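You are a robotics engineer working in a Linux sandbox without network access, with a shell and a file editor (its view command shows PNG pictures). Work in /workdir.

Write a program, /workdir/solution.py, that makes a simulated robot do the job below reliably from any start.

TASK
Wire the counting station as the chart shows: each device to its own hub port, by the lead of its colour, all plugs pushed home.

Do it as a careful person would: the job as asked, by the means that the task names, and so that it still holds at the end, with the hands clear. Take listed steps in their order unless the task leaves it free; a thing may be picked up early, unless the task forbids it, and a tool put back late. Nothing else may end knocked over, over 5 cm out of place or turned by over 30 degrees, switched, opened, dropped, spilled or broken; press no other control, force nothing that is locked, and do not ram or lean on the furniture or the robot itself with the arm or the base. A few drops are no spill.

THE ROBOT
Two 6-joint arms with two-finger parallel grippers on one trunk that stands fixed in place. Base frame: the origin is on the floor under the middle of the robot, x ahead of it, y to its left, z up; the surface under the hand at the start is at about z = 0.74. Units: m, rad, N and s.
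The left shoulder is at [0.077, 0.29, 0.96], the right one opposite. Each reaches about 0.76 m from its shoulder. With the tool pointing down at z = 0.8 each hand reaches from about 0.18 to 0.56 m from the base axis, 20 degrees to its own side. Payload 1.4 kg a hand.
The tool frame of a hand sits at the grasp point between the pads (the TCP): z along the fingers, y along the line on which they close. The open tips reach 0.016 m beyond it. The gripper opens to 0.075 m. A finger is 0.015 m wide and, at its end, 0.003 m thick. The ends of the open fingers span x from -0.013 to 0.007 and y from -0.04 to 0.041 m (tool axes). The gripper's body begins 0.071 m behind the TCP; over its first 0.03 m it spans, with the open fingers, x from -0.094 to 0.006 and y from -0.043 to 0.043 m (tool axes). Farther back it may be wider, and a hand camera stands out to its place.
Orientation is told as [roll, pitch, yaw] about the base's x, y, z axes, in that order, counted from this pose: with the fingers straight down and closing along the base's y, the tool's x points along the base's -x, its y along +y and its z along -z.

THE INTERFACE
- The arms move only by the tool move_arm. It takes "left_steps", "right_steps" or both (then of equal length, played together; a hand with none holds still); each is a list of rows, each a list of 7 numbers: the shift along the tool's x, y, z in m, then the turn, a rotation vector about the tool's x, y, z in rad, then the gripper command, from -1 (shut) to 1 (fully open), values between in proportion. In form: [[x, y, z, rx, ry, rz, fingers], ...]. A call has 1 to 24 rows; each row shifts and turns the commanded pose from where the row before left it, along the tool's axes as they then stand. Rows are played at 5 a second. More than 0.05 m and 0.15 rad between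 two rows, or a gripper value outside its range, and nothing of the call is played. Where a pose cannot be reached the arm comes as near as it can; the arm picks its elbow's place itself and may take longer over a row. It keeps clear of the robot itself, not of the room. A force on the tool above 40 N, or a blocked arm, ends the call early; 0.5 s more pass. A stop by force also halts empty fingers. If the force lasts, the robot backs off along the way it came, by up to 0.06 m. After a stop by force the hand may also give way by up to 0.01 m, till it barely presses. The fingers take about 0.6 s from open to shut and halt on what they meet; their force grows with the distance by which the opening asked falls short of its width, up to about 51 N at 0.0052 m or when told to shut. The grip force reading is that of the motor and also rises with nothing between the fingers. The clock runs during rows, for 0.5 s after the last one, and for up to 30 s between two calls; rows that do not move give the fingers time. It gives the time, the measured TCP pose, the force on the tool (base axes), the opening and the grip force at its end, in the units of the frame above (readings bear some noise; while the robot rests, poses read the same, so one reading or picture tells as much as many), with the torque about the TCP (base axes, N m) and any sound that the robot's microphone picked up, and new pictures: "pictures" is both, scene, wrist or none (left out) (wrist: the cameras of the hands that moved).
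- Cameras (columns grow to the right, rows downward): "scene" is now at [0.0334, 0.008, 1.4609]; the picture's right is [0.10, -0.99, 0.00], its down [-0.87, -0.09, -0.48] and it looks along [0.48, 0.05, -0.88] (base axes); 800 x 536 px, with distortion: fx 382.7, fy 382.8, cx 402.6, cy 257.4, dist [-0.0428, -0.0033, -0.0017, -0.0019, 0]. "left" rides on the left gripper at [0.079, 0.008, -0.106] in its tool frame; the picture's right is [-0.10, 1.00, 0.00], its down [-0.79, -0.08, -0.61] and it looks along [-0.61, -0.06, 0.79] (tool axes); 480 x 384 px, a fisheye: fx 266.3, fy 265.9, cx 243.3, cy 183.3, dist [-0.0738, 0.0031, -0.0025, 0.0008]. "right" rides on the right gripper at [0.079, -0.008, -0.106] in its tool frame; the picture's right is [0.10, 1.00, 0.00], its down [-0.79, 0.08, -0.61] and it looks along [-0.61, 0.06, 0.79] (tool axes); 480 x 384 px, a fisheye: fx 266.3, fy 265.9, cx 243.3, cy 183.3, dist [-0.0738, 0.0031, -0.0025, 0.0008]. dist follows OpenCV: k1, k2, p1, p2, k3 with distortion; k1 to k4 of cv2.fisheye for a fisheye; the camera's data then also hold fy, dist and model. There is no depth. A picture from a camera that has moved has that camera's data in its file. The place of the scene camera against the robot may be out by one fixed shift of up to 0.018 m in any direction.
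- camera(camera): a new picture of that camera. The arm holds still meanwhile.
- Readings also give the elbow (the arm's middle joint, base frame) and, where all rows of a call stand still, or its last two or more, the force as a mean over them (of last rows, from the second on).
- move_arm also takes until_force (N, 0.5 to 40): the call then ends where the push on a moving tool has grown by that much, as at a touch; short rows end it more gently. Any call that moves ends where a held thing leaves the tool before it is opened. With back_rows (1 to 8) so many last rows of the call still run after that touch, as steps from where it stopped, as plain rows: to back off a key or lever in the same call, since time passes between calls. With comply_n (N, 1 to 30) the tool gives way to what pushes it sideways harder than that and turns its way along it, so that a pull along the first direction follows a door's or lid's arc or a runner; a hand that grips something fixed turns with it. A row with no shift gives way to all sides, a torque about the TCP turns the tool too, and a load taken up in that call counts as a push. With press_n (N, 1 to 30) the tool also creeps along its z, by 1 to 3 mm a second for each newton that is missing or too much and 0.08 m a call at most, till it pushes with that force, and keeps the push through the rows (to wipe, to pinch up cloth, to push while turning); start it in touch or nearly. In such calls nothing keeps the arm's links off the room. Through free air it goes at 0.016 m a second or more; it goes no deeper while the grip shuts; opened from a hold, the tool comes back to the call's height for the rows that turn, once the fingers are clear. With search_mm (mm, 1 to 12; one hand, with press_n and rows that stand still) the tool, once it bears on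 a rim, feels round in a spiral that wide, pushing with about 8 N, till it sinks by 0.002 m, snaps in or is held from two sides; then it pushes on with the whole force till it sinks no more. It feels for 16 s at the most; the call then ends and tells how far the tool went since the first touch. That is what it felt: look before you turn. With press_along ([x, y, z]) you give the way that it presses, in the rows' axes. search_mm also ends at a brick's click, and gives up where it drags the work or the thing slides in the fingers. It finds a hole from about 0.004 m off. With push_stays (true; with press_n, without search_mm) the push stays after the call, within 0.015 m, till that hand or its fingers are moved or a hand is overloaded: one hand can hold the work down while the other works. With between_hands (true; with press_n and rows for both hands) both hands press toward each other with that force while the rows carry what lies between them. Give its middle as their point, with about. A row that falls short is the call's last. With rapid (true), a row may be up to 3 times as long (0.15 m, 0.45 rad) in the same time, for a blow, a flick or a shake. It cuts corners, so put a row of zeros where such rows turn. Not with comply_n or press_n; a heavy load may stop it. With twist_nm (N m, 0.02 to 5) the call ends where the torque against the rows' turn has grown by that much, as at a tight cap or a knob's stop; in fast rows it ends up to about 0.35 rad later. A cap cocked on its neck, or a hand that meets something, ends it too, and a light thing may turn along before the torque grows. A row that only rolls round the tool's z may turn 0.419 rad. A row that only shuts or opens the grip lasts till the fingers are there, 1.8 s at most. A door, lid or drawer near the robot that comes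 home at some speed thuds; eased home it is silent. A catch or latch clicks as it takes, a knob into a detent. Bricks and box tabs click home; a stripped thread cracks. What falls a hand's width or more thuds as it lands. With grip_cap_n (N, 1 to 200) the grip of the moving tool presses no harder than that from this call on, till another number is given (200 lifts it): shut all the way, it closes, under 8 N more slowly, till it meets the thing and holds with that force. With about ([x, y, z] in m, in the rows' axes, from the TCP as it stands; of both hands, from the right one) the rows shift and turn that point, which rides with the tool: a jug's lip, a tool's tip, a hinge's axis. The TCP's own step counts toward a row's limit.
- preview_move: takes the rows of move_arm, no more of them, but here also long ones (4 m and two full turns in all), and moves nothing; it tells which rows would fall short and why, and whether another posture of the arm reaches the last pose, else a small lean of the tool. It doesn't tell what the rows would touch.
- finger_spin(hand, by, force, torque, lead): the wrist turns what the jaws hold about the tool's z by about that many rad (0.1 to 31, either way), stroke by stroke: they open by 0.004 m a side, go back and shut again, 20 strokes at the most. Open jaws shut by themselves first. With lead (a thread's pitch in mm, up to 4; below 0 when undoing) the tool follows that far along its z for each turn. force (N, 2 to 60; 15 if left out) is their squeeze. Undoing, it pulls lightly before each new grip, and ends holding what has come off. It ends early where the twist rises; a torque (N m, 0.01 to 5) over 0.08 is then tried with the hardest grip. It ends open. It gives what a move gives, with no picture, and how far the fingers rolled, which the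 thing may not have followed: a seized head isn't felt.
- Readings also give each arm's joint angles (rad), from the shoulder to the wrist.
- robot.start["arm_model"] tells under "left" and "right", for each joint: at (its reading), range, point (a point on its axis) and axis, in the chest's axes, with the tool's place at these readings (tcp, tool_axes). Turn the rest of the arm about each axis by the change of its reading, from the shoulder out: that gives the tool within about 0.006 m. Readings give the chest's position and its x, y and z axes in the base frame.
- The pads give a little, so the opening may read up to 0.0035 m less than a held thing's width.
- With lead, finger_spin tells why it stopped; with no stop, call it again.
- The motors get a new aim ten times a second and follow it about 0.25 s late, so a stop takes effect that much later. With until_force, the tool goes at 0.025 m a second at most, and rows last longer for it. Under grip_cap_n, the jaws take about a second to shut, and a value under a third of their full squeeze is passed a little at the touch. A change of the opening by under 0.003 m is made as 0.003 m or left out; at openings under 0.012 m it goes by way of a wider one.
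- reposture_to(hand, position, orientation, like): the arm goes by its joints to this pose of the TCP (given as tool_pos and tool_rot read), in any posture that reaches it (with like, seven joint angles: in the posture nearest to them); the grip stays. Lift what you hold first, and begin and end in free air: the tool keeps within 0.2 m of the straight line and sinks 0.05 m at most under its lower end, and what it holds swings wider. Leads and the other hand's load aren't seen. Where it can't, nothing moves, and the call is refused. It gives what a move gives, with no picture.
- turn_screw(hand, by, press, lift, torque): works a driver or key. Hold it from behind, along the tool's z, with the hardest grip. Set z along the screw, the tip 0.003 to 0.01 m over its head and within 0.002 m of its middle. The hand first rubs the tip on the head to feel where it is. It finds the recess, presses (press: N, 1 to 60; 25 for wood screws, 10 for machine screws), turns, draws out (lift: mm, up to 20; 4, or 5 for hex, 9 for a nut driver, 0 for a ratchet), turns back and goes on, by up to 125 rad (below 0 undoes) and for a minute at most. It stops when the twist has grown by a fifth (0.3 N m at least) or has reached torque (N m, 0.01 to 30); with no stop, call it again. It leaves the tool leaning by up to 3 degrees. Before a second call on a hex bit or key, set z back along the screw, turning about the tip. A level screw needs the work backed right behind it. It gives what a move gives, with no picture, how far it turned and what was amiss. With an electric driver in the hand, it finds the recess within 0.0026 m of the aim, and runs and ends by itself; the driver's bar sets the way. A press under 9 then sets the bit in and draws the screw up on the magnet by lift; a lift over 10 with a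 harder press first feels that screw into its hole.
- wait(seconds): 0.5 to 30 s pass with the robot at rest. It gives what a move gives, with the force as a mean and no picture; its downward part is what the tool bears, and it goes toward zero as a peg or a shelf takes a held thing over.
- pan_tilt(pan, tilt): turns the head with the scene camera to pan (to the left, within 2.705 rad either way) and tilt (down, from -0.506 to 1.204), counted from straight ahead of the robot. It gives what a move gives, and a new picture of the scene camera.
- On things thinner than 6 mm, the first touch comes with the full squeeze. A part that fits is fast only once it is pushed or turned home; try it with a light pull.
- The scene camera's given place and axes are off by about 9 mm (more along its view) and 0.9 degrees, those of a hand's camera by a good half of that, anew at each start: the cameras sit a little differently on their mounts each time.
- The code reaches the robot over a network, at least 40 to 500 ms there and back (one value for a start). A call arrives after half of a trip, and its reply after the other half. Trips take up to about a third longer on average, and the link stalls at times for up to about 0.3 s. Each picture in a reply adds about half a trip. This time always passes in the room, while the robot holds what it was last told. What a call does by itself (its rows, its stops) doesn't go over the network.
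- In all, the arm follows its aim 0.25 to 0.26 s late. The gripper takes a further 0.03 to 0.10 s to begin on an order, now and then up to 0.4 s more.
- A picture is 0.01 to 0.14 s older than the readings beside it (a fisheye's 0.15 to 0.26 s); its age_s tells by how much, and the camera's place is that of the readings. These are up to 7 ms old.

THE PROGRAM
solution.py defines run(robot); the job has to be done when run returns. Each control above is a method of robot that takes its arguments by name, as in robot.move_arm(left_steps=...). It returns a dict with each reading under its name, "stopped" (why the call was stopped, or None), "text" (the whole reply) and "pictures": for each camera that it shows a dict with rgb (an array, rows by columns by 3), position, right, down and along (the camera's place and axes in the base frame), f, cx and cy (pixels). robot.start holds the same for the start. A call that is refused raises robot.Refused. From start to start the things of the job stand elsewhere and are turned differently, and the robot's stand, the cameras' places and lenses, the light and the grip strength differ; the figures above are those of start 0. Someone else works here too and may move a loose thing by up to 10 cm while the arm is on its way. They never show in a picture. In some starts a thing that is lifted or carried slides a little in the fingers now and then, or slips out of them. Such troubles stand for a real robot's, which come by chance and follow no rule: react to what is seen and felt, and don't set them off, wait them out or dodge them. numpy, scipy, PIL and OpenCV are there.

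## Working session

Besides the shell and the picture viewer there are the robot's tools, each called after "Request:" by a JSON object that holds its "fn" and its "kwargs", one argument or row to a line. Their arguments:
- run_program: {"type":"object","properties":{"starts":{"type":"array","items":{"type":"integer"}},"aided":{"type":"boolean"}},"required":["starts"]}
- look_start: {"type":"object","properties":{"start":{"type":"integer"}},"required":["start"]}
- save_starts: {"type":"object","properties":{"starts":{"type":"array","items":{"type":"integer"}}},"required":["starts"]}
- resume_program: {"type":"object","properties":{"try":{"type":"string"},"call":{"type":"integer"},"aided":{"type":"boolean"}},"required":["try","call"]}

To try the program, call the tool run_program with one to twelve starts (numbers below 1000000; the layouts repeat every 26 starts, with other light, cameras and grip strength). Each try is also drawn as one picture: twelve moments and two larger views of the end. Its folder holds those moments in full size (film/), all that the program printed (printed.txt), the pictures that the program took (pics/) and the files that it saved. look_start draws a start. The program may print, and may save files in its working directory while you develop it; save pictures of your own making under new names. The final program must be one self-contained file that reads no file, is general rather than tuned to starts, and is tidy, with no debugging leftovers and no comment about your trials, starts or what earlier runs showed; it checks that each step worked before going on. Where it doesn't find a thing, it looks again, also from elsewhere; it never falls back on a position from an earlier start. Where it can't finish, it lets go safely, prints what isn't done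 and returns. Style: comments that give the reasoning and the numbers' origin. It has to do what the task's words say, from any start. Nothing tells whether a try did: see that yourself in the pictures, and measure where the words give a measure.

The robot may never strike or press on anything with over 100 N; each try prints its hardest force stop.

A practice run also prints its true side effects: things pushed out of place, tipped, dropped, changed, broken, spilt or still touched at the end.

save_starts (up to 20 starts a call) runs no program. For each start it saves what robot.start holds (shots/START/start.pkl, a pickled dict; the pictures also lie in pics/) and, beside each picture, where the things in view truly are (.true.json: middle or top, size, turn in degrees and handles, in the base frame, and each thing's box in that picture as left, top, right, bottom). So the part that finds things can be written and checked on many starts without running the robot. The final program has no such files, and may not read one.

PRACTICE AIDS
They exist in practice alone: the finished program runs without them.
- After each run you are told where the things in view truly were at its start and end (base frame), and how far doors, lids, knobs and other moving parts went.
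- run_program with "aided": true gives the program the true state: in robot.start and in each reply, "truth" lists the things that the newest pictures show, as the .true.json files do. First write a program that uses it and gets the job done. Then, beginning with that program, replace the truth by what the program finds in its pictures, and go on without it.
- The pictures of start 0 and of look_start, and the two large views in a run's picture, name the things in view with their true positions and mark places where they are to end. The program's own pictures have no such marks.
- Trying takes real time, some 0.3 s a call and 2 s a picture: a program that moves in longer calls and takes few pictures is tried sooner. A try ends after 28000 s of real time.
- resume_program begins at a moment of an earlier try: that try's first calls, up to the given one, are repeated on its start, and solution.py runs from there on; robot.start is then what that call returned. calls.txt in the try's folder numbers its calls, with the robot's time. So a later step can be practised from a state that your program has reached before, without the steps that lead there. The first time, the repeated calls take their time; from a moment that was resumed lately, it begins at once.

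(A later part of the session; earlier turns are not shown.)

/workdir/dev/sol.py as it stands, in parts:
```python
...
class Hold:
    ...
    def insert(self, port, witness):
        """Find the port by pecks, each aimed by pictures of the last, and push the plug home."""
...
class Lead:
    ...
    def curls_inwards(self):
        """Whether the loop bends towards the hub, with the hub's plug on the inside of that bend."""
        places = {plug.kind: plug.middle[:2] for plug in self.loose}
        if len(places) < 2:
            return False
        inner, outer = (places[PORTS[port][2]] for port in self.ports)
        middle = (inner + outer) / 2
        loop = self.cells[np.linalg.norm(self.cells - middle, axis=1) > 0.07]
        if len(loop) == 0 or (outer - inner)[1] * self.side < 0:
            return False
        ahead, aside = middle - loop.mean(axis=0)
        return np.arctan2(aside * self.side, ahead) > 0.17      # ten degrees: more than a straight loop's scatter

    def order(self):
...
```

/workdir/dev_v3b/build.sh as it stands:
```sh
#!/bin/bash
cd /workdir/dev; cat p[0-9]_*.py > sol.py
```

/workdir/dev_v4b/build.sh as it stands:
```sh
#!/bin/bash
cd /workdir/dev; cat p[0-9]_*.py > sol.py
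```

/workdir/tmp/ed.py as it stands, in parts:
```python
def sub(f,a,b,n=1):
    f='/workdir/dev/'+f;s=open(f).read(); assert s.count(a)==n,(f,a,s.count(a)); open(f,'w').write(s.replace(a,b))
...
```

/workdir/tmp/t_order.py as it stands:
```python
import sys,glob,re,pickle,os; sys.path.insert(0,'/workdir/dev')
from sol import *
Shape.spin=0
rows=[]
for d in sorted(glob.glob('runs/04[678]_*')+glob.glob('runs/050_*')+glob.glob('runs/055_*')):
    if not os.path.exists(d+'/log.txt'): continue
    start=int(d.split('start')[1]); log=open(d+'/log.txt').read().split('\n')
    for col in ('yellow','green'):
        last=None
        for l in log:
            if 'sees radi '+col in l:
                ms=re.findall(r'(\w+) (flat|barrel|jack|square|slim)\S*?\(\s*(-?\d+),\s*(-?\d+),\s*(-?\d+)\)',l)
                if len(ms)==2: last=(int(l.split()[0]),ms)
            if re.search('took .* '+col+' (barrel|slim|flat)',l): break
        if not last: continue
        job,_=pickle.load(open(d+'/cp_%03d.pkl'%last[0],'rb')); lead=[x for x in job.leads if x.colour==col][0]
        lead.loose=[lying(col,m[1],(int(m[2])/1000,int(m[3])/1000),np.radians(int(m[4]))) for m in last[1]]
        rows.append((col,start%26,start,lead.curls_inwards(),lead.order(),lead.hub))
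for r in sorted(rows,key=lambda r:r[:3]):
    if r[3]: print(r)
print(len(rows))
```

```bash
cd /workdir; python3 - <<'E'
import sys; sys.path.insert(0,'tmp')
from ed import *
sub(J,'''        return np.arctan2(aside * self.side, ahead) > 0.17      # ten degrees: more than a straight loop's scatter
''','''        return 0 < 0.18 * ahead < aside * self.side     # ten degrees: more than a straight loop's scatter
''')
E
bash dev/build.sh; python3 tmp/t_order.py; cat dev/p1_base.py
```

```text
('yellow', 4, 134, np.True_, [4, 7], 4)
('yellow', 4, 160, np.True_, [4, 7], 4)
('yellow', 4, 5022, np.True_, [4, 7], 4)
('yellow', 4, 5022, np.True_, [4, 7], 4)
96
"""Wires the counting station: four leads, each from a device to its own hub port.

The chart gives every device a colour, which its lead and the labels round its two ports repeat. The labels
therefore tell which plug goes where. They also serve as marks: against them each hand camera measures where
its soft arm truly is.

Each lead is first carried by both plugs to a free place before its ports. Then one hand takes a plug, the other
watches from the side, and short pecks find the port. A plug counts as home once it has snapped in and is seen
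flush with the hand off. Every step starts from a new picture, so a lead that was moved or has slipped is simply
found and taken again.
"""
from collections import namedtuple
from copy import copy
from itertools import permutations, product

import cv2
import numpy as np
from scipy.ndimage import map_coordinates
from scipy.spatial import cKDTree
from scipy.spatial.transform import Rotation

# ---------------------------------------------------------------------------
# The station. Its frame lies on the table under the middle of the hub's front:
# x runs into the devices, y to the left, z up. The devices are bolted down with
# their fronts in one plane. Sizes are measured from rectified hand pictures.
# ---------------------------------------------------------------------------
TABLE_Z = 0.74
LABEL_SIZE = (0.0397, 0.0408)   # each port sits in a label of its lead's colour
LABEL_DEPTH = 0.0005    # a label's thickness; from above, its upper edge is seen at the back
LABEL_Z = 0.040         # height of a label's middle
PORT_Z = 0.034          # height of a port's middle
PORTS = [               # name, y, the plug that it takes
    ("feeder", 0.3172, "barrel"), ("scale", 0.1806, "jack"),
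    ("hub", 0.066, "flat"), ("hub", 0.022, "flat"),
    ("hub", -0.022, "flat"), ("hub", -0.066, "flat"),
    ("scanner", -0.1651, "square"), ("printer", -0.2904, "slim")]
DEVICES = np.array([    # boxes as x from, x to, y from, y to, z from, z to, and the radius of their upright edges
    (0, 0.10, 0.270, 0.364, 0, 0.066, 0), (-0.004, 0.106, 0.262, 0.372, 0, 0.118, 0.055),       # feeder and its bowl
    (0, 0.11, 0.125, 0.236, 0, 0.075, 0), (0, 0.07, -0.090, 0.090, 0, 0.066, 0),                # scale, hub
    (0, 0.07, -0.204, -0.126, 0, 0.066, 0), (0.012, 0.068, -0.190, -0.140, 0, 0.142, 0),        # scanner and its head
    (0, 0.11, -0.341, -0.240, 0, 0.066, 0), (0.030, 0.11, -0.340, -0.240, 0, 0.105, 0)])        # printer and its roll
COLOURS = {             # hue from, hue to, least saturation (about half of a plug's own; the table has under 0.1)
    "red": (-28, 20, 0.36), "yellow": (33, 72, 0.40), "green": (88, 168, 0.27), "blue": (192, 255, 0.33)}


class Trouble(Exception):
    """A step did not work; the caller may try it afresh."""


# ---------------------------------------------------------------------------
# Poses: 4 x 4 matrices. A twist is a shift followed by a rotation vector.
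# ---------------------------------------------------------------------------
def turn(vector):
    return cv2.Rodrigues(np.asarray(vector, float))[0]


def rotvec(matrix):
    return Rotation.from_matrix(matrix).as_rotvec()


def pose(rotation=np.eye(3), place=(0, 0, 0)):
    out = np.eye(4)
    out[:3, :3], out[:3, 3] = rotation, place
    return out


def shift(x, y, z):
    return pose(place=(x, y, z))


def inverse(frame):
    return pose(frame[:3, :3].T, -frame[:3, :3].T @ frame[:3, 3])


def apply(frame, points):
    return np.asarray(points, float) @ frame[:3, :3].T + frame[:3, 3]


def twist_pose(twist):
    return pose(turn(twist[3:]), twist[:3])


def pose_twist(frame):
    return np.r_[frame[:3, 3], rotvec(frame[:3, :3])]


def euler(roll, pitch, yaw):
    return turn([0, 0, yaw]) @ turn([0, pitch, 0]) @ turn([roll, 0, 0])


def hand_axes(roll, pitch, yaw):
    return euler(roll, pitch, yaw) @ np.diag([-1.0, 1.0, -1.0])


def hand_angles(frame):
    return Rotation.from_matrix(frame[:3, :3] @ np.diag([-1.0, 1.0, -1.0])).as_euler("xyz")


def raised(frame, height):
    """The pose moved straight up to that height, unless it is higher already."""
    return shift(0, 0, max(0, height - frame[2, 3])) @ frame


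def heading(frame):
    return np.arctan2(frame[1, 0], frame[0, 0])


def tilt(frame):
    """How far a frame's x points down."""
    return -np.arcsin(np.clip(frame[2, 0], -1, 1))


def wrap(angle):
    return (angle + np.pi) % (2 * np.pi) - np.pi


def unit(vectors):
    return vectors / (np.linalg.norm(vectors, axis=-1, keepdims=True) + 1e-12)


# ---------------------------------------------------------------------------
# Pictures
# ---------------------------------------------------------------------------
def sample(image, pixels):
    """Bilinear values of a one-channel image; 0 outside of it."""
    return map_coordinates(image, [pixels[..., 1], pixels[..., 0]], order=1)


class View:
    """One picture with its lens, its colour masks and its camera's pose."""

    def __init__(self, picture):
        self.lens = picture
        axes = np.array([picture["right"], picture["down"], picture["along"]]).T
        self.told = pose(Rotation.from_matrix(axes).as_matrix(), picture["position"])
        self.pose = self.told
        rgb = picture["rgb"].astype(np.float32)
        # Most of what is in view is grey, which gives the camera's colour cast.
        top, low = rgb.max(2), rgb.min(2)
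        grey = rgb[(top > 60) & (top < 240) & (top - low < 0.3 * top)]
        if len(grey):
            rgb /= np.median(grey / grey.mean(1, keepdims=True), axis=0)
        self.rgb = rgb
        smooth = cv2.GaussianBlur(rgb, (0, 0), 0.6)
        hue, saturation, self.value = cv2.split(cv2.cvtColor(smooth / 255, cv2.COLOR_RGB2HSV))
        saturation *= saturation * self.value > 0.075       # the grain of dark things is no colour
        self.tints = {colour: saturation / least * ((hue - a) % 360 < b - a)
                      for colour, (a, b, least) in COLOURS.items()}
        self.masks = {colour: (tint > 1).astype(np.float32) for colour, tint in self.tints.items()}

    def pixels(self, points):
        """Where points given in the camera's own frame appear."""
        lens, (x, y, z) = self.lens, np.moveaxis(np.asarray(points, float), -1, 0)
        d = lens["dist"]
        if lens["model"] == "fisheye":
            radius = np.hypot(x, y) + 1e-12
            angle = np.arctan2(radius, z)
            scale = angle * np.polyval([d[3], d[2], d[1], d[0], 1], np.minimum(angle, 1.6) ** 2) / radius
            u, v = x * scale, y * scale
        else:
            x, y = x / z, y / z
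            r2 = np.minimum(x * x + y * y, 2.5)
            scale = np.polyval([d[4], d[1], d[0], 1], r2)
            u = x * scale + 2 * d[2] * x * y + d[3] * (r2 + 2 * x * x)
            v = y * scale + d[2] * (r2 + 2 * y * y) + 2 * d[3] * x * y
        return np.stack([lens["f"] * u + lens["cx"], lens["fy"] * v + lens["cy"]], -1)

    def project(self, points):
        return self.pixels(apply(inverse(self.pose), points))

    def rays(self, pixels):
        lens = self.lens
        matrix = np.array([[lens["f"], 0, lens["cx"]], [0, lens["fy"], lens["cy"]], [0, 0, 1]])
        undo = cv2.fisheye.undistortPoints if lens["model"] == "fisheye" else cv2.undistortPoints
        flat = undo(np.asarray(pixels, float).reshape(-1, 1, 2), matrix, np.array(lens["dist"], float))
        return np.c_[flat[:, 0], np.ones(len(flat))] @ self.pose[:3, :3].T

    def on_level(self, pixels, height):
        """The points at that height which these pixels show."""
        rays = self.rays(pixels)
        return self.pose[:3, 3] + rays * (height - self.pose[2, 3]) / rays[:, 2:]

    def sees(self, pixels, margin=3):
        rows, columns = self.value.shape
        return np.all((pixels > margin) & (pixels < [columns - 1 - margin, rows - 1 - margin]), axis=-1)

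    def edges(self, colour, pixels, normals, reach):
        """How far along each normal the colour ends, to a part of a pixel; NaN for no edge."""
        # Sheen pales a plug and its glow tints the table, so a fall of the tint is sought, not a level.
        steps = np.arange(-reach - 2, reach + 2.01, 0.5)
        tint = np.minimum(sample(self.tints[colour], pixels[:, None] + steps[:, None] * normals[:, None]), 1.6)
        fall = tint[:, :-4] - tint[:, 4:]
        worth = np.where((tint[:, 4:] < 1) & (fall > 0.4), fall, 0) / (1 + (steps[2:-2] / (reach + 1)) ** 2)
        coarse = steps[2:-2][worth.argmax(1)]
        # The edge lies where the colour is half way from the inner to the outer one.
        fine = coarse[:, None] + np.arange(-2.25, 2.3, 0.25)
        line = pixels[:, None] + fine[..., None] * normals[:, None]
        colours = np.stack([sample(self.rgb[..., c], line) for c in range(3)], -1)
        contrast = colours[:, 0] - colours[:, -1]
        power = (contrast ** 2).sum(1)
        share = ((colours - colours[:, -1:]) * contrast[:, None]).sum(2) / (power[:, None] + 1e-6)
        found = fine[:, 0] + 0.25 * (np.clip(share, 0, 1).sum(1) - 0.5)
        good = (worth.max(1) > 0) & (power > 20 ** 2) & self.sees(line[:, 0]) & self.sees(line[:, -1])
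        return np.where(good, found, np.nan)


def slopes(function, steps):
    """Numerical Jacobian of a function of a vector at zero, and its value there."""
    value = function(np.zeros(len(steps)))
    return np.stack([(function(row) - value) / h for row, h in zip(np.diag(steps), steps)], -1), value


TWIST_STEPS = np.array([1e-5] * 3 + [1e-4] * 3)


# ---------------------------------------------------------------------------
# The labels, as marks that tell where a camera truly is
# ---------------------------------------------------------------------------
class Station:
    def __init__(self, frame, colours):
        self.frame = frame          # in the robot's base frame, as the head camera has it
        self.colours = colours      # of the labels, in the order of PORTS
        along = np.linspace(-0.4, 0.4, 13)
        rim = [(t, s / 2, 0, s) for s in (1, -1) for t in along] + [(s / 2, t, s, 0) for s in (1, -1) for t in along]
        rim = np.array(rim)
        self.rims = [np.c_[(rim[:, 1] + 0.5) * LABEL_DEPTH, [y, LABEL_Z] + rim[:, :2] * LABEL_SIZE]
                     for _, y, _ in PORTS]
        self.outward = np.c_[0 * rim[:, 0], rim[:, 2:]]

    def align(self, view):
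        """Swing the camera until the labels fall on their colours; good to a few pixels."""
        masks = {colour: cv2.GaussianBlur(mask, (0, 0), 2) for colour, mask in view.masks.items()}
        rims = np.array(self.rims)[:, ::3]
        points = apply(inverse(view.pose), np.stack([rims - 0.006 * self.outward[::3],
                                                     rims + 0.006 * self.outward[::3]], 1))
        best = np.zeros(3)
        for spacing, count in ((0.03, (6, 6, 2)), (0.01, (3, 3, 5))):
            grid = np.stack(np.meshgrid(*[np.arange(-n, n + 1) for n in count]), -1).reshape(-1, 3)
            swings = best + grid * spacing
            pixels = view.pixels(np.einsum("lspi,nij->lsnpj", points, Rotation.from_rotvec(swings).as_matrix()))
            score = sum(sample(masks[colour], at[0]).sum(1) - 0.5 * sample(masks[colour], at[1]).sum(1)
                        for colour, at in zip(self.colours, pixels))
            best = swings[score.argmax()]
        view.pose = view.pose @ pose(turn(best))

    def locate(self, view, doubt, hidden=None):
        """Fit view.pose to the labels' edges, given the covariance of its present value.

        Returns what the picture alone says about the pose (information matrix and
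        gradient), and the number of edge points that agree.
        """
        expected, prior = view.pose, np.linalg.inv(doubt)
        spread = view.lens["f"] * np.sqrt(np.trace(doubt[:3, :3]) / 0.18 ** 2 + np.trace(doubt[3:, 3:]))
        if spread > 14:
            self.align(view)
        for reach in ((9, 6, 3, 2) if spread > 4 else (5, 3, 2)):
            points, targets, normals = [np.zeros((0, 3))], [np.zeros((0, 2))], [np.zeros((0, 2))]
            for colour, rim in zip(self.colours, self.rims):
                pixels = view.project(rim)
                if np.ptp(pixels, axis=0).min() < 7 or not view.sees(pixels).any():
                    continue
                tangent = unit(view.project(rim + 1e-3 * np.cross(self.outward, [1, 0, 0])) - pixels)
                normal = tangent[:, ::-1] * [1, -1]
                normal *= np.sign(((pixels - pixels.mean(0)) * normal).sum(1))[:, None]
                found = view.edges(colour, pixels, normal, reach)
                good = np.isfinite(found)
                if hidden is not None:
                    good &= sample(hidden, pixels) < 0.5
                points.append(rim[good])
                targets.append((pixels + found[:, None] * normal)[good])
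                normals.append(normal[good])
            points, targets, normals = map(np.concatenate, (points, targets, normals))
            if len(points) < 20:
                view.pose = expected
                return np.zeros((6, 6)), np.zeros(6), 0
            for _ in range(3):
                jacobian, miss = slopes(lambda twist: (
                    (view.pixels(apply(inverse(view.pose @ twist_pose(twist)), points)) - targets) * normals).sum(1),
                    TWIST_STEPS)
                # Neighbouring edge points err together, so each counts as good to 0.6 px only.
                weight = 1 / (1 + (miss / (0.25 * reach)) ** 2) / 0.6 ** 2
                information, gradient = jacobian.T @ (weight[:, None] * jacobian), jacobian.T @ (weight * miss)
                step = -np.linalg.solve(information + prior,
                                        gradient + prior @ pose_twist(inverse(expected) @ view.pose))
                view.pose = view.pose @ twist_pose(step)
        return information, gradient + information @ step, int((np.abs(miss) < 0.8).sum())


def find_station(view):
    """The station in a head picture: the row of label-sized patches with the ports' spacing."""
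    patches = []
    for colour, mask in view.masks.items():
        solid = cv2.morphologyEx(cv2.morphologyEx(mask, cv2.MORPH_CLOSE, np.ones((3, 3))),
                                 cv2.MORPH_OPEN, np.ones((4, 4)))
        for outline in cv2.findContours(solid.astype(np.uint8), cv2.RETR_EXTERNAL, cv2.CHAIN_APPROX_NONE)[0]:
            points = view.on_level(outline[:, 0], TABLE_Z + LABEL_Z)[:, :2]
            if 0.025 < np.ptp(points[:, 1]) < 0.06 and np.ptp(points[:, 0]) < 0.06:
                patches.append((colour, (points.min(0) + points.max(0)) / 2))
    places = np.array([place for _, place in patches]).reshape(-1, 2)
    offsets = np.array([y for _, y, _ in PORTS])
    best = (np.inf, None, None)
    for place in places:
        for offset in offsets:
            for yaw in np.arange(-0.4, 0.41, 0.02):
                left = np.array([-np.sin(yaw), np.cos(yaw)])
                gaps = np.linalg.norm((place + np.outer(offsets - offset, left))[:, None] - places, axis=2)
                cost = np.minimum(gaps.min(1), 0.02).sum()
                if cost < best[0]:
                    best = (cost, pose(euler(0, 0, yaw), [*(place - offset * left), TABLE_Z]), gaps)
    _, frame, gaps = best
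    if frame is None or (gaps.min(1) < 0.016).sum() < 6:
        return None
    # A label's colour is the one that fills most of it, even if a lead runs across.
    view.pose = inverse(frame) @ view.told
    spots = np.stack(np.meshgrid([0], *[np.linspace(-0.012, 0.012, 7)] * 2), -1).reshape(-1, 3)
    colours = [max(COLOURS, key=lambda c: sample(view.masks[c], view.project(spots + [0, y, LABEL_Z])).sum())
               for y in offsets]
    if not sorted(colours[2:6]) == sorted(colours[:2] + colours[6:]) == sorted(COLOURS):
        return None
    station = Station(frame, colours)
    station.locate(view, HEAD_DOUBT)
    return station


HEAD_DOUBT = np.diag([0.01] * 3 + [0.012] * 3) ** 2    # the head camera's told pose: about 1 cm and 0.7 degrees
```

```bash
cd /workdir; cat dev/p2_arm.py
```

```text
# ---------------------------------------------------------------------------
# An arm. Its readings are degrees off, mostly by a fixed error in each joint, by
# sag and by play. Every hand picture that shows labels refines a model of these
# errors, so that poses can be given and read in the station's frame.
# ---------------------------------------------------------------------------
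JOINTS = [0, 1, 3, 4, 5, 6]     # the readings list seven; the third is a dummy
OPEN_WIDTH = 0.075
LIGHT_GRIP, FIRM_GRIP = 14, 200     # N; fingers that close on the table could wedge the hand with their full force
PLAY = 0.0025                   # half the play in the base joint, rad
OFFSETS, SAG, LAG, MOUNT, STAND = slice(0, 6), slice(6, 12), 12, slice(13, 19), slice(19, 25)
USUAL_ERRORS = np.r_[np.zeros(6), 0, 0.009, 0.002, 0.03, 0.06, 0, PLAY, np.zeros(12)]
ERROR_SPREAD = np.r_[0.015, 0.015, 0.015, 0.05, 0.05, 0.07,         # joint zeros, rad
                     1e-6, 0.01, 0.01, 0.06, 0.06, 0.06,            # sag, rad for each m of lever
                     0.001,                                         # play
                     [0.004] * 3, [0.006] * 3,                      # hand camera on its mount
                     0.015, 0.015, 0.003, 0.004, 0.003, 0.015]      # robot against the station
STIFFNESS = np.array([80, 80, 80, 10, 10, 10])      # N m for each rad that a joint trails its command
FRICTION_SPAN = np.array([0.012, 0.022, 0.022, 0.016, 0.008, 0.008])    # a joint may ignore a turn this small, rad
JOINT_SCATTER = np.array([0.001, 0.0007, 0.001, 0.002, 0.002, 0.002])   # what the model leaves, rad
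FINGERTIPS = np.array([[0.005, 0.039, 0.016], [0.005, -0.039, 0.016]])  # the open fingers' ends, seen by the camera
FINGER_END = FINGERTIPS.mean(0)
CAMERA_BALL = (0.079, 0, -0.106, 0.026)     # a sphere round the hand camera: x, y, z, radius
LEAST_MARKS = 25                # points on labels' edges that place a camera: half of one label's rim
SAFE_Z = 0.15                   # with the tool this high, the whole hand clears every device


def finger_outline(opening):
    """Corners of one finger in the tool's frame, from the hand's pictures and the robot's data."""
    return np.array([(0.005, 0.002, 0.016), (0.005, 0.013, -0.022), (0.008, 0.025, -0.058),
                     (-0.004, 0.002, 0.016), (-0.018, 0.003, -0.001), (-0.088, 0.025, -0.06)]) + [0, opening / 2, 0]


def hand_shape(opening):
    """Spheres (x, y, z, radius) in the tool's frame that outline the hand."""
    tip, knee, heel, toe, nose, brow = finger_outline(opening)
    edges = [(toe, tip), (nose, knee), (brow, heel)]
    body = [((-0.094, 0, -0.071), (0.008, 0, -0.071)), ((-0.094, 0.048, -0.071), (0.008, 0.048, -0.071)),
            ((-0.094, 0.048, -0.1), (0.008, 0.05, -0.1))]
    points = np.concatenate([np.linspace(np.linspace(*a, 12), np.linspace(*b, 12), 12).reshape(-1, 3)
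                             for strip in (edges, body) for a, b in zip(strip, strip[1:])])
    points = np.r_[points, points * [1, -1, 1]]
    return np.r_[np.c_[points, np.zeros(len(points))], [CAMERA_BALL, (-0.04, 0, -0.15, 0.05)]]


def box_gaps(points, boxes):
    """Each point's distance from the nearest of these boxes."""
    x, y, z = (np.maximum(boxes[:, 2 * axis] - points[:, axis, None], points[:, axis, None] - boxes[:, 2 * axis + 1])
               for axis in range(3))
    radii = boxes[:, 6]
    across = np.hypot(np.maximum(x + radii, 0), np.maximum(y + radii, 0)) - radii
    return np.hypot(np.maximum(across, 0), np.maximum(z, 0)).min(1)


def twists_at(frame, axes, points):
    """Columns: how the frame moves, in its own axes, for a turn about each of these lines."""
    back = frame[:3, :3].T
    return np.vstack([back @ np.cross(axes, frame[:3, 3] - points).T, back @ axes.T])


class Arm:
    def __init__(self, robot, side):
        self.robot, self.side = robot, side
        self.sign = 1 if side == "left" else -1
        model, start = robot.start["arm_model"][side], robot.start
        chest = pose(np.array(start["chest axes"], float).T, start["chest position"])
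        self.home = np.array(model["at"])[JOINTS]
        self.limits = np.array(model["range"])[JOINTS]
        self.points = apply(chest, np.array(model["point"])[JOINTS])
        self.axes = unit(np.array(model["axis"])[JOINTS] @ chest[:3, :3].T)
        self.tool = chest @ pose(Rotation.from_matrix(np.array(model["tool_axes"]).T).as_matrix(), model["tcp"])
        self.errors = USUAL_ERRORS.copy()
        self.covariance = np.diag(ERROR_SPREAD ** 2)
        self.sightings, self.tip_sightings = [], ([], [])
        self.station = None
        self.base = shift(0, 0, -TABLE_Z)   # the base frame in the station's, once that is found
        self.local = np.eye(4)      # what the last picture showed beyond the model
        self.joints, self.slack = self.home, 0.0
        self.sounds = []
        self.note(start)
        self.command = self.read
        self.opening, self.squeeze = self.width, LIGHT_GRIP

    # -- kinematics ---------------------------------------------------------
    def chain(self, joints):
        """The tool's pose in the base frame, and the joints' axes and points."""
        frame, axes, points = np.eye(4), [], []
        for axis, point, angle in zip(self.axes, self.points, joints - self.home):
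            axes.append(frame[:3, :3] @ axis)
            points.append(apply(frame, point))
            rotation = turn(axis * angle)
            frame = frame @ pose(rotation, point - rotation @ point)
        return frame @ self.tool, np.array(axes), np.array(points)

    def true_chain(self, joints, slack):
        """As chain, with the errors and in the station's frame; also each joint's lever for sag."""
        tool, axes, points = self.chain(joints)
        down, hand = [0, 0, -1], apply(tool, [-0.035, 0, -0.11])
        levers = (axes * np.cross(hand - points, down)).sum(1)
        levers[:3] += (axes[:3] * np.cross(points[3] - points[:3], down)).sum(1)
        true = joints + self.errors[OFFSETS] + self.errors[SAG] * levers
        true[0] -= self.errors[LAG] * slack
        stand = twist_pose(self.errors[STAND]) @ self.base
        true_tool, axes, points = self.chain(true)
        return stand @ true_tool, axes @ stand[:3, :3].T, apply(stand, points), levers, tool

    def solve(self, goal, joints=None, margin=0.03):
        """Joint readings at which the tool truly is at the goal; None if it is out of reach."""
        joints = self.joints if joints is None else joints
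        goal = inverse(self.local) @ goal
        for _ in range(40):
            tool, axes, points, _, _ = self.true_chain(joints, self.slack)
            miss = pose_twist(inverse(tool) @ goal)
            if np.abs(miss).max() < 5e-5:
                return joints
            jacobian = twists_at(tool, axes, points)
            step = np.linalg.solve(jacobian.T @ jacobian + 1e-5 * np.eye(6), jacobian.T @ miss)
            moved = np.clip(joints + step * min(1, 0.5 / np.abs(step).max()),
                            self.limits[:, 0] + margin, self.limits[:, 1] - margin)
            if np.abs(moved - joints).max() < 1e-5:
                break
            joints = moved
        return None

    def reaches(self, *goals, margin=0.08):
        joints = self.home
        for goal in goals:
            # A quick test first: the last joint turns the hand by 2.06 rad from the arm's bearing at most.
            x, y, _ = goal[:3, 3] - apply(self.base, self.points[0])
            if np.hypot(x, y) > 0.68 or abs(hand_angles(goal)[2] - np.arctan2(y, x)) > 2.25:
                return False
            joints = self.solve(goal, joints, margin)
            if joints is None:
                return False
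        return True

    def clearance(self, tool, opening, boxes):
        """The hand's least distance from the boxes, the table (but for the fingers) and the robot's own stand."""
        shape = hand_shape(opening)
        points, radii = apply(tool, shape[:, :3]), shape[:, 3]
        # The stand's plate begins 0.16 m ahead of the base's origin and is 0.83 m high; the arm keeps off it.
        x, y, z = apply(inverse(self.base), points).T
        stand = np.maximum(np.maximum(x - 0.165, z - 0.835), np.abs(y) - 0.43) - radii
        table = (points[:, 2] - radii)[shape[:, 2] < -0.03]
        return min((box_gaps(points, boxes) - radii).min(), stand.min(), table.min() - 0.004)

    # -- readings -----------------------------------------------------------
    def note(self, reply):
        side = self.side
        joints = np.array(reply[side + "_joint angles"])[JOINTS]
        self.slack = np.clip(self.slack + (joints[0] - self.joints[0]) / PLAY, -1, 1)
        self.joints = joints
        self.read = pose(hand_axes(*reply[side + "_tool_rot"]), reply[side + "_tool_pos"])
        self.width = reply[side + "_width"]
        if reply.get("heard"):
            self.sounds.append(str(reply["heard"]))

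    @property
    def pose(self):
        true, _, _, _, told = self.true_chain(self.joints, self.slack)
        return self.local @ true @ inverse(told) @ self.read

    def camera_model(self, joints, slack, told_camera):
        """The camera's modelled pose, its Jacobian in the errors, and the scatter around it."""
        true, axes, points, levers, told = self.true_chain(joints, slack)
        camera = true @ inverse(told) @ told_camera @ twist_pose(self.errors[MOUNT])
        by_joint = twists_at(camera, axes, points)
        jacobian = np.c_[by_joint, by_joint * levers, -slack * by_joint[:, 0], np.eye(6),
                         np.vstack([camera[:3, :3].T, np.zeros((3, 3))]),
                         twists_at(camera, np.eye(3), np.zeros((3, 3)))]
        scatter = (by_joint * JOINT_SCATTER ** 2) @ by_joint.T + np.diag([2e-4] * 3 + [5e-4] * 3) ** 2
        return camera, jacobian, scatter

    def look(self, reply=None, hidden=None, learn=True):
        """A hand picture, located against the labels. The model learns from it, unless a load bends the arm."""
        if reply is None or self.side not in reply["pictures"]:
            reply = self.robot.camera(camera=self.side)
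        view = View(reply["pictures"][self.side])
        state = (self.joints, self.slack, view.told)
        self.told_mount = inverse(self.read) @ view.told
        view.pose, jacobian, scatter = self.camera_model(*state)
        doubt = jacobian @ self.covariance @ jacobian.T + scatter
        information, gradient, view.marks = self.station.locate(view, doubt, hidden and hidden(view))
        if view.marks >= LEAST_MARKS:
            if learn:
                keep = np.eye(6) - information @ np.linalg.inv(information + np.linalg.inv(scatter))
                self.sightings.append((state, view.pose, keep @ information, keep @ gradient))
                self.calibrate()
            self.local = view.pose @ inverse(self.camera_model(*state)[0])
        else:
            view.pose = self.local @ self.camera_model(*state)[0]
        return view

    def finger_mask(self, view):
        """The pixels of a picture, this hand's or the other's, that the fingers cover."""
        canvas = np.zeros(view.value.shape, np.float32)
        for side in (1, -1):
            outline = finger_outline(self.width)
            inner = outline * [1, 0, 1] + [0, self.width / 2, 0]
            paint(canvas, view.project(apply(self.pose, np.r_[outline, inner] * [1, side, 1])))
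        return canvas

    @property
    def mount(self):
        """The camera in the tool's frame."""
        return self.told_mount @ twist_pose(self.errors[MOUNT])

    def note_fingertips(self, view):
        """Find the open fingers' ends against the table: they tie the camera to the tool."""
        grid = np.stack(np.meshgrid(*[np.arange(-30, 30, 0.25)] * 2), -1)
        for tip, sightings in zip(FINGERTIPS, self.tip_sightings):
            expected, behind = view.pixels(apply(inverse(self.mount), [tip, tip - [0, 0, 0.01]]))
            if not -0.24 < view.on_level(expected, 0)[0, 0] < -0.03:
                continue
            ahead = unit(expected - behind)
            pixels = expected + grid[..., :1] * ahead + grid[..., 1:] * ahead[::-1] * [1, -1]
            value = sample(view.value, pixels)
            dark, bright = np.percentile(value, 2), np.median(value[:, -40:])
            _, parts = cv2.connectedComponents((value < 0.55 * dark + 0.45 * bright).astype(np.uint8))
            finger = parts == np.bincount(parts[:, 0], minlength=2)[1:].argmax() + 1
            widths = finger.sum(0)
            end = int((widths > 4).sum())
            # A finger is a narrow wedge; anything else is dark background that merged with it.
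            if bright > 1.7 * dark and 50 < end < 225 and 12 < widths[end - 16] < 44 > widths[end - 48] / 1.7:
                sightings.append(pixels[int(round(np.nonzero(finger[:, end - 16:end])[0].mean())), end])
        self.eye = view
        self.calibrate()

    def fingertip_pixels(self):
        """The ends' places in the picture, once two sightings of each agree."""
        places = []
        for sightings in map(np.array, self.tip_sightings):
            agreeing = [sightings[np.linalg.norm(sightings - one, axis=1) < 1.5] for one in sightings]
            if max(map(len, agreeing), default=0) < 2:
                return None
            places.append(max(agreeing, key=len).mean(0))
        return np.array(places)

    def calibrate(self):
        """Least squares of the arm's errors over all pictures so far."""
        tips = self.fingertip_pixels()
        for _ in range(3 if len(self.sightings) < 8 else 1):
            information = np.diag(ERROR_SPREAD ** -2.0)
            gradient = information @ (self.errors - USUAL_ERRORS)
            for state, seen, weight, slope in self.sightings:
                camera, jacobian, _ = self.camera_model(*state)
                miss = pose_twist(inverse(seen) @ camera)
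                trust = 1 / (1 + miss @ weight @ miss / 30)     # pictures in contact or amiss count less
                information += trust * jacobian.T @ weight @ jacobian
                gradient += trust * jacobian.T @ (weight @ miss + slope)
            if tips is not None:
                jacobian, miss = slopes(lambda twist: (self.eye.pixels(
                    apply(inverse(self.mount @ twist_pose(twist)), FINGERTIPS)) - tips).ravel() / 0.5, TWIST_STEPS)
                information[MOUNT, MOUNT] += jacobian.T @ jacobian
                gradient[MOUNT] += jacobian.T @ miss
            self.covariance = np.linalg.inv(information)
            self.errors = self.errors - self.covariance @ gradient

    # -- motion -------------------------------------------------------------
    def play(self, rows, picture=False, may_stop=False):
        """Send rows of (shift, turn) at the present opening, and follow the commanded pose."""
        grip = float(np.clip(2 * self.opening / OPEN_WIDTH - 1, -1, 1))
        for first in range(0, len(rows), 24):
            part, last = rows[first:first + 24], first + 24 >= len(rows)
            reply = self.robot.move_arm(**{self.side + "_steps": [[*map(float, row), grip] for row in part]},
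                                        pictures="wrist" if picture and last else "none", grip_cap_n=self.squeeze)
            self.note(reply)
            for row in part:
                self.command = self.command @ twist_pose(np.asarray(row, float))
            # After a stop the robot goes on from where it is.
            why = reply["stopped"] or ("out of reach" in reply["text"] and "out of reach")
            if why:
                self.command = self.read
                self.note(self.robot.wait(seconds=0.5))     # it may still be backing off
                if not may_stop:
                    raise Trouble(f"the {self.side} arm stopped ({why})")
                return {"stopped": why, "pictures": {}}
        return reply

    def rows_to(self, commands, speeds):
        """Rows through these commanded poses, in m/s (one for all, or one each); a repeated pose is a pause."""
        rows, now = [], self.command
        for goal, speed in zip(commands, np.broadcast_to(speeds, len(commands))):
            travel, swing = goal[:3, 3] - now[:3, 3], rotvec(now[:3, :3].T @ goal[:3, :3])
            count = int(max(np.linalg.norm(travel) / min(speed / 5, 0.048),
                            np.linalg.norm(swing) / min(speed * 0.9, 0.14)) + 1)
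            for _ in range(count):
                rows.append(np.r_[now[:3, :3].T @ travel, swing] / count)
                now = now @ twist_pose(rows[-1])
        return rows

    def nudge(self, x, y, z, speed, picture=False):
        """Shift the hand along the station's axes, as far as it will go."""
        rows = self.rows_to([inverse(self.base) @ shift(x, y, z) @ self.base @ self.command], speed)
        return self.play(rows + [np.zeros(6)] * picture, picture, may_stop=True)

    def touch_down(self):
        """Lower the hand until a finger's end, or the camera, is on the table. Friction may swallow a centimetre."""
        for _ in range(3):
            height = min(apply(self.pose, FINGER_END)[2] - abs(self.pose[2, 1]) * self.width / 2,
                         apply(self.pose, CAMERA_BALL[:3])[2] - CAMERA_BALL[3] - 0.002)
            if height < 0.0015 or self.read[2, 3] - self.command[2, 3] > 0.009:     # there, or held up by something
                break
            if self.nudge(0, 0, -height - 0.002, 0.025)["stopped"]:     # slowly, since the knock grows with the speed
                break

    def joints_for(self, goal, near=None):
        for joints in (near, self.home):
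            joints = self.solve(goal, joints)
            if joints is not None:
                return joints
        raise Trouble(f"the {self.side} hand cannot reach {goal[:3, 3].round(3)}")

    def wind_up(self, joints, point, force):
        """How far the soft joints' commands must lead, for a point of the tool to push with this force."""
        tool, axes, points, _, _ = self.true_chain(joints, self.slack)
        return np.cross(axes, apply(tool, point) - points) @ force / STIFFNESS

    def move(self, *goals, speed=0.2, rest=0, picture=False):
        """Go through true poses; speed in m/s. The yaw never passes 180 degrees, which no wrist can."""
        commands, now, joints = [], self.pose, self.joints
        for goal in goals:
            a, b = (np.r_[frame[:3, 3], hand_angles(frame)] for frame in (now, goal))
            count = int(max(np.linalg.norm((b - a)[:3]) / min(speed / 5, 0.048),
                            np.linalg.norm((b - a)[3:]) / min(speed * 0.9, 0.14)) * 1.1 + 1)
            way = [joints]
            for point in np.linspace(a, b, count + 1)[1:]:
                way.append(self.solve(pose(hand_axes(*point[3:]), point[:3]), way[-1]))
                if way[-1] is None:     # the straight way leaves the reach; the way by the joints never does
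                    way = np.linspace(joints, self.joints_for(goal, joints), count + 1)
                    break
            commands += [self.chain(step)[0] for step in way[1:]]
            now, joints = goal, way[-1]
        return self.play(self.rows_to(commands, speed) + [np.zeros(6)] * (rest + picture), picture)

    def travel(self, goal, height=SAFE_Z, **options):
        """Straight up, across at that height, and straight down to the goal."""
        self.local = np.eye(4)
        return self.move(self.highest(self.pose, height), self.highest(goal, height), goal, **options)

    def highest(self, frame, height):
        """The pose raised as near to that height as the arm can."""
        for z in np.arange(height, frame[2, 3], -0.02):
            if self.reaches(raised(frame, z), margin=0.04):
                return raised(frame, z)
        return frame

    def grip(self, opening, rest=1, **options):
        self.opening = opening
        return self.play([np.zeros(6)] * rest, **options)

    def settle(self, goal, tolerance=0.0006, tries=5):
        """Friction leaves the tool millimetres off: add what is missing to the command."""
        for _ in range(tries):
            miss = pose_twist(inverse(self.pose) @ goal)
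            if np.linalg.norm(miss[:3]) < tolerance and np.linalg.norm(miss[3:]) < 0.02:
                return True
            self.play(self.rows_to([self.command @ twist_pose(0.8 * miss)], 0.05))
        return False

    def park(self):
        """Up and out to the side, clear of the head camera's view and of the other arm."""
        place, angles = [0.22, 0.47 * self.sign, TABLE_Z + 0.25], [0, -0.3, 0]
        aside = pose(hand_axes(*angles), place)
        if np.linalg.norm(self.read[:3, 3] - place) < 0.03:
            return
        self.local = np.eye(4)
        try:
            self.move(self.highest(self.pose, SAFE_Z), self.base @ aside, speed=0.24)
        except Trouble:     # too near to the robot's own body for the straight way: get clear of the table at least
            self.nudge(0, 0, max(0, SAFE_Z - self.pose[2, 3]), 0.1)
        # This makes the commanded pose exactly known again, whatever stops there were.
        self.note(self.robot.reposture_to(hand=self.side, position=place, orientation=angles))
        self.command = aside
```

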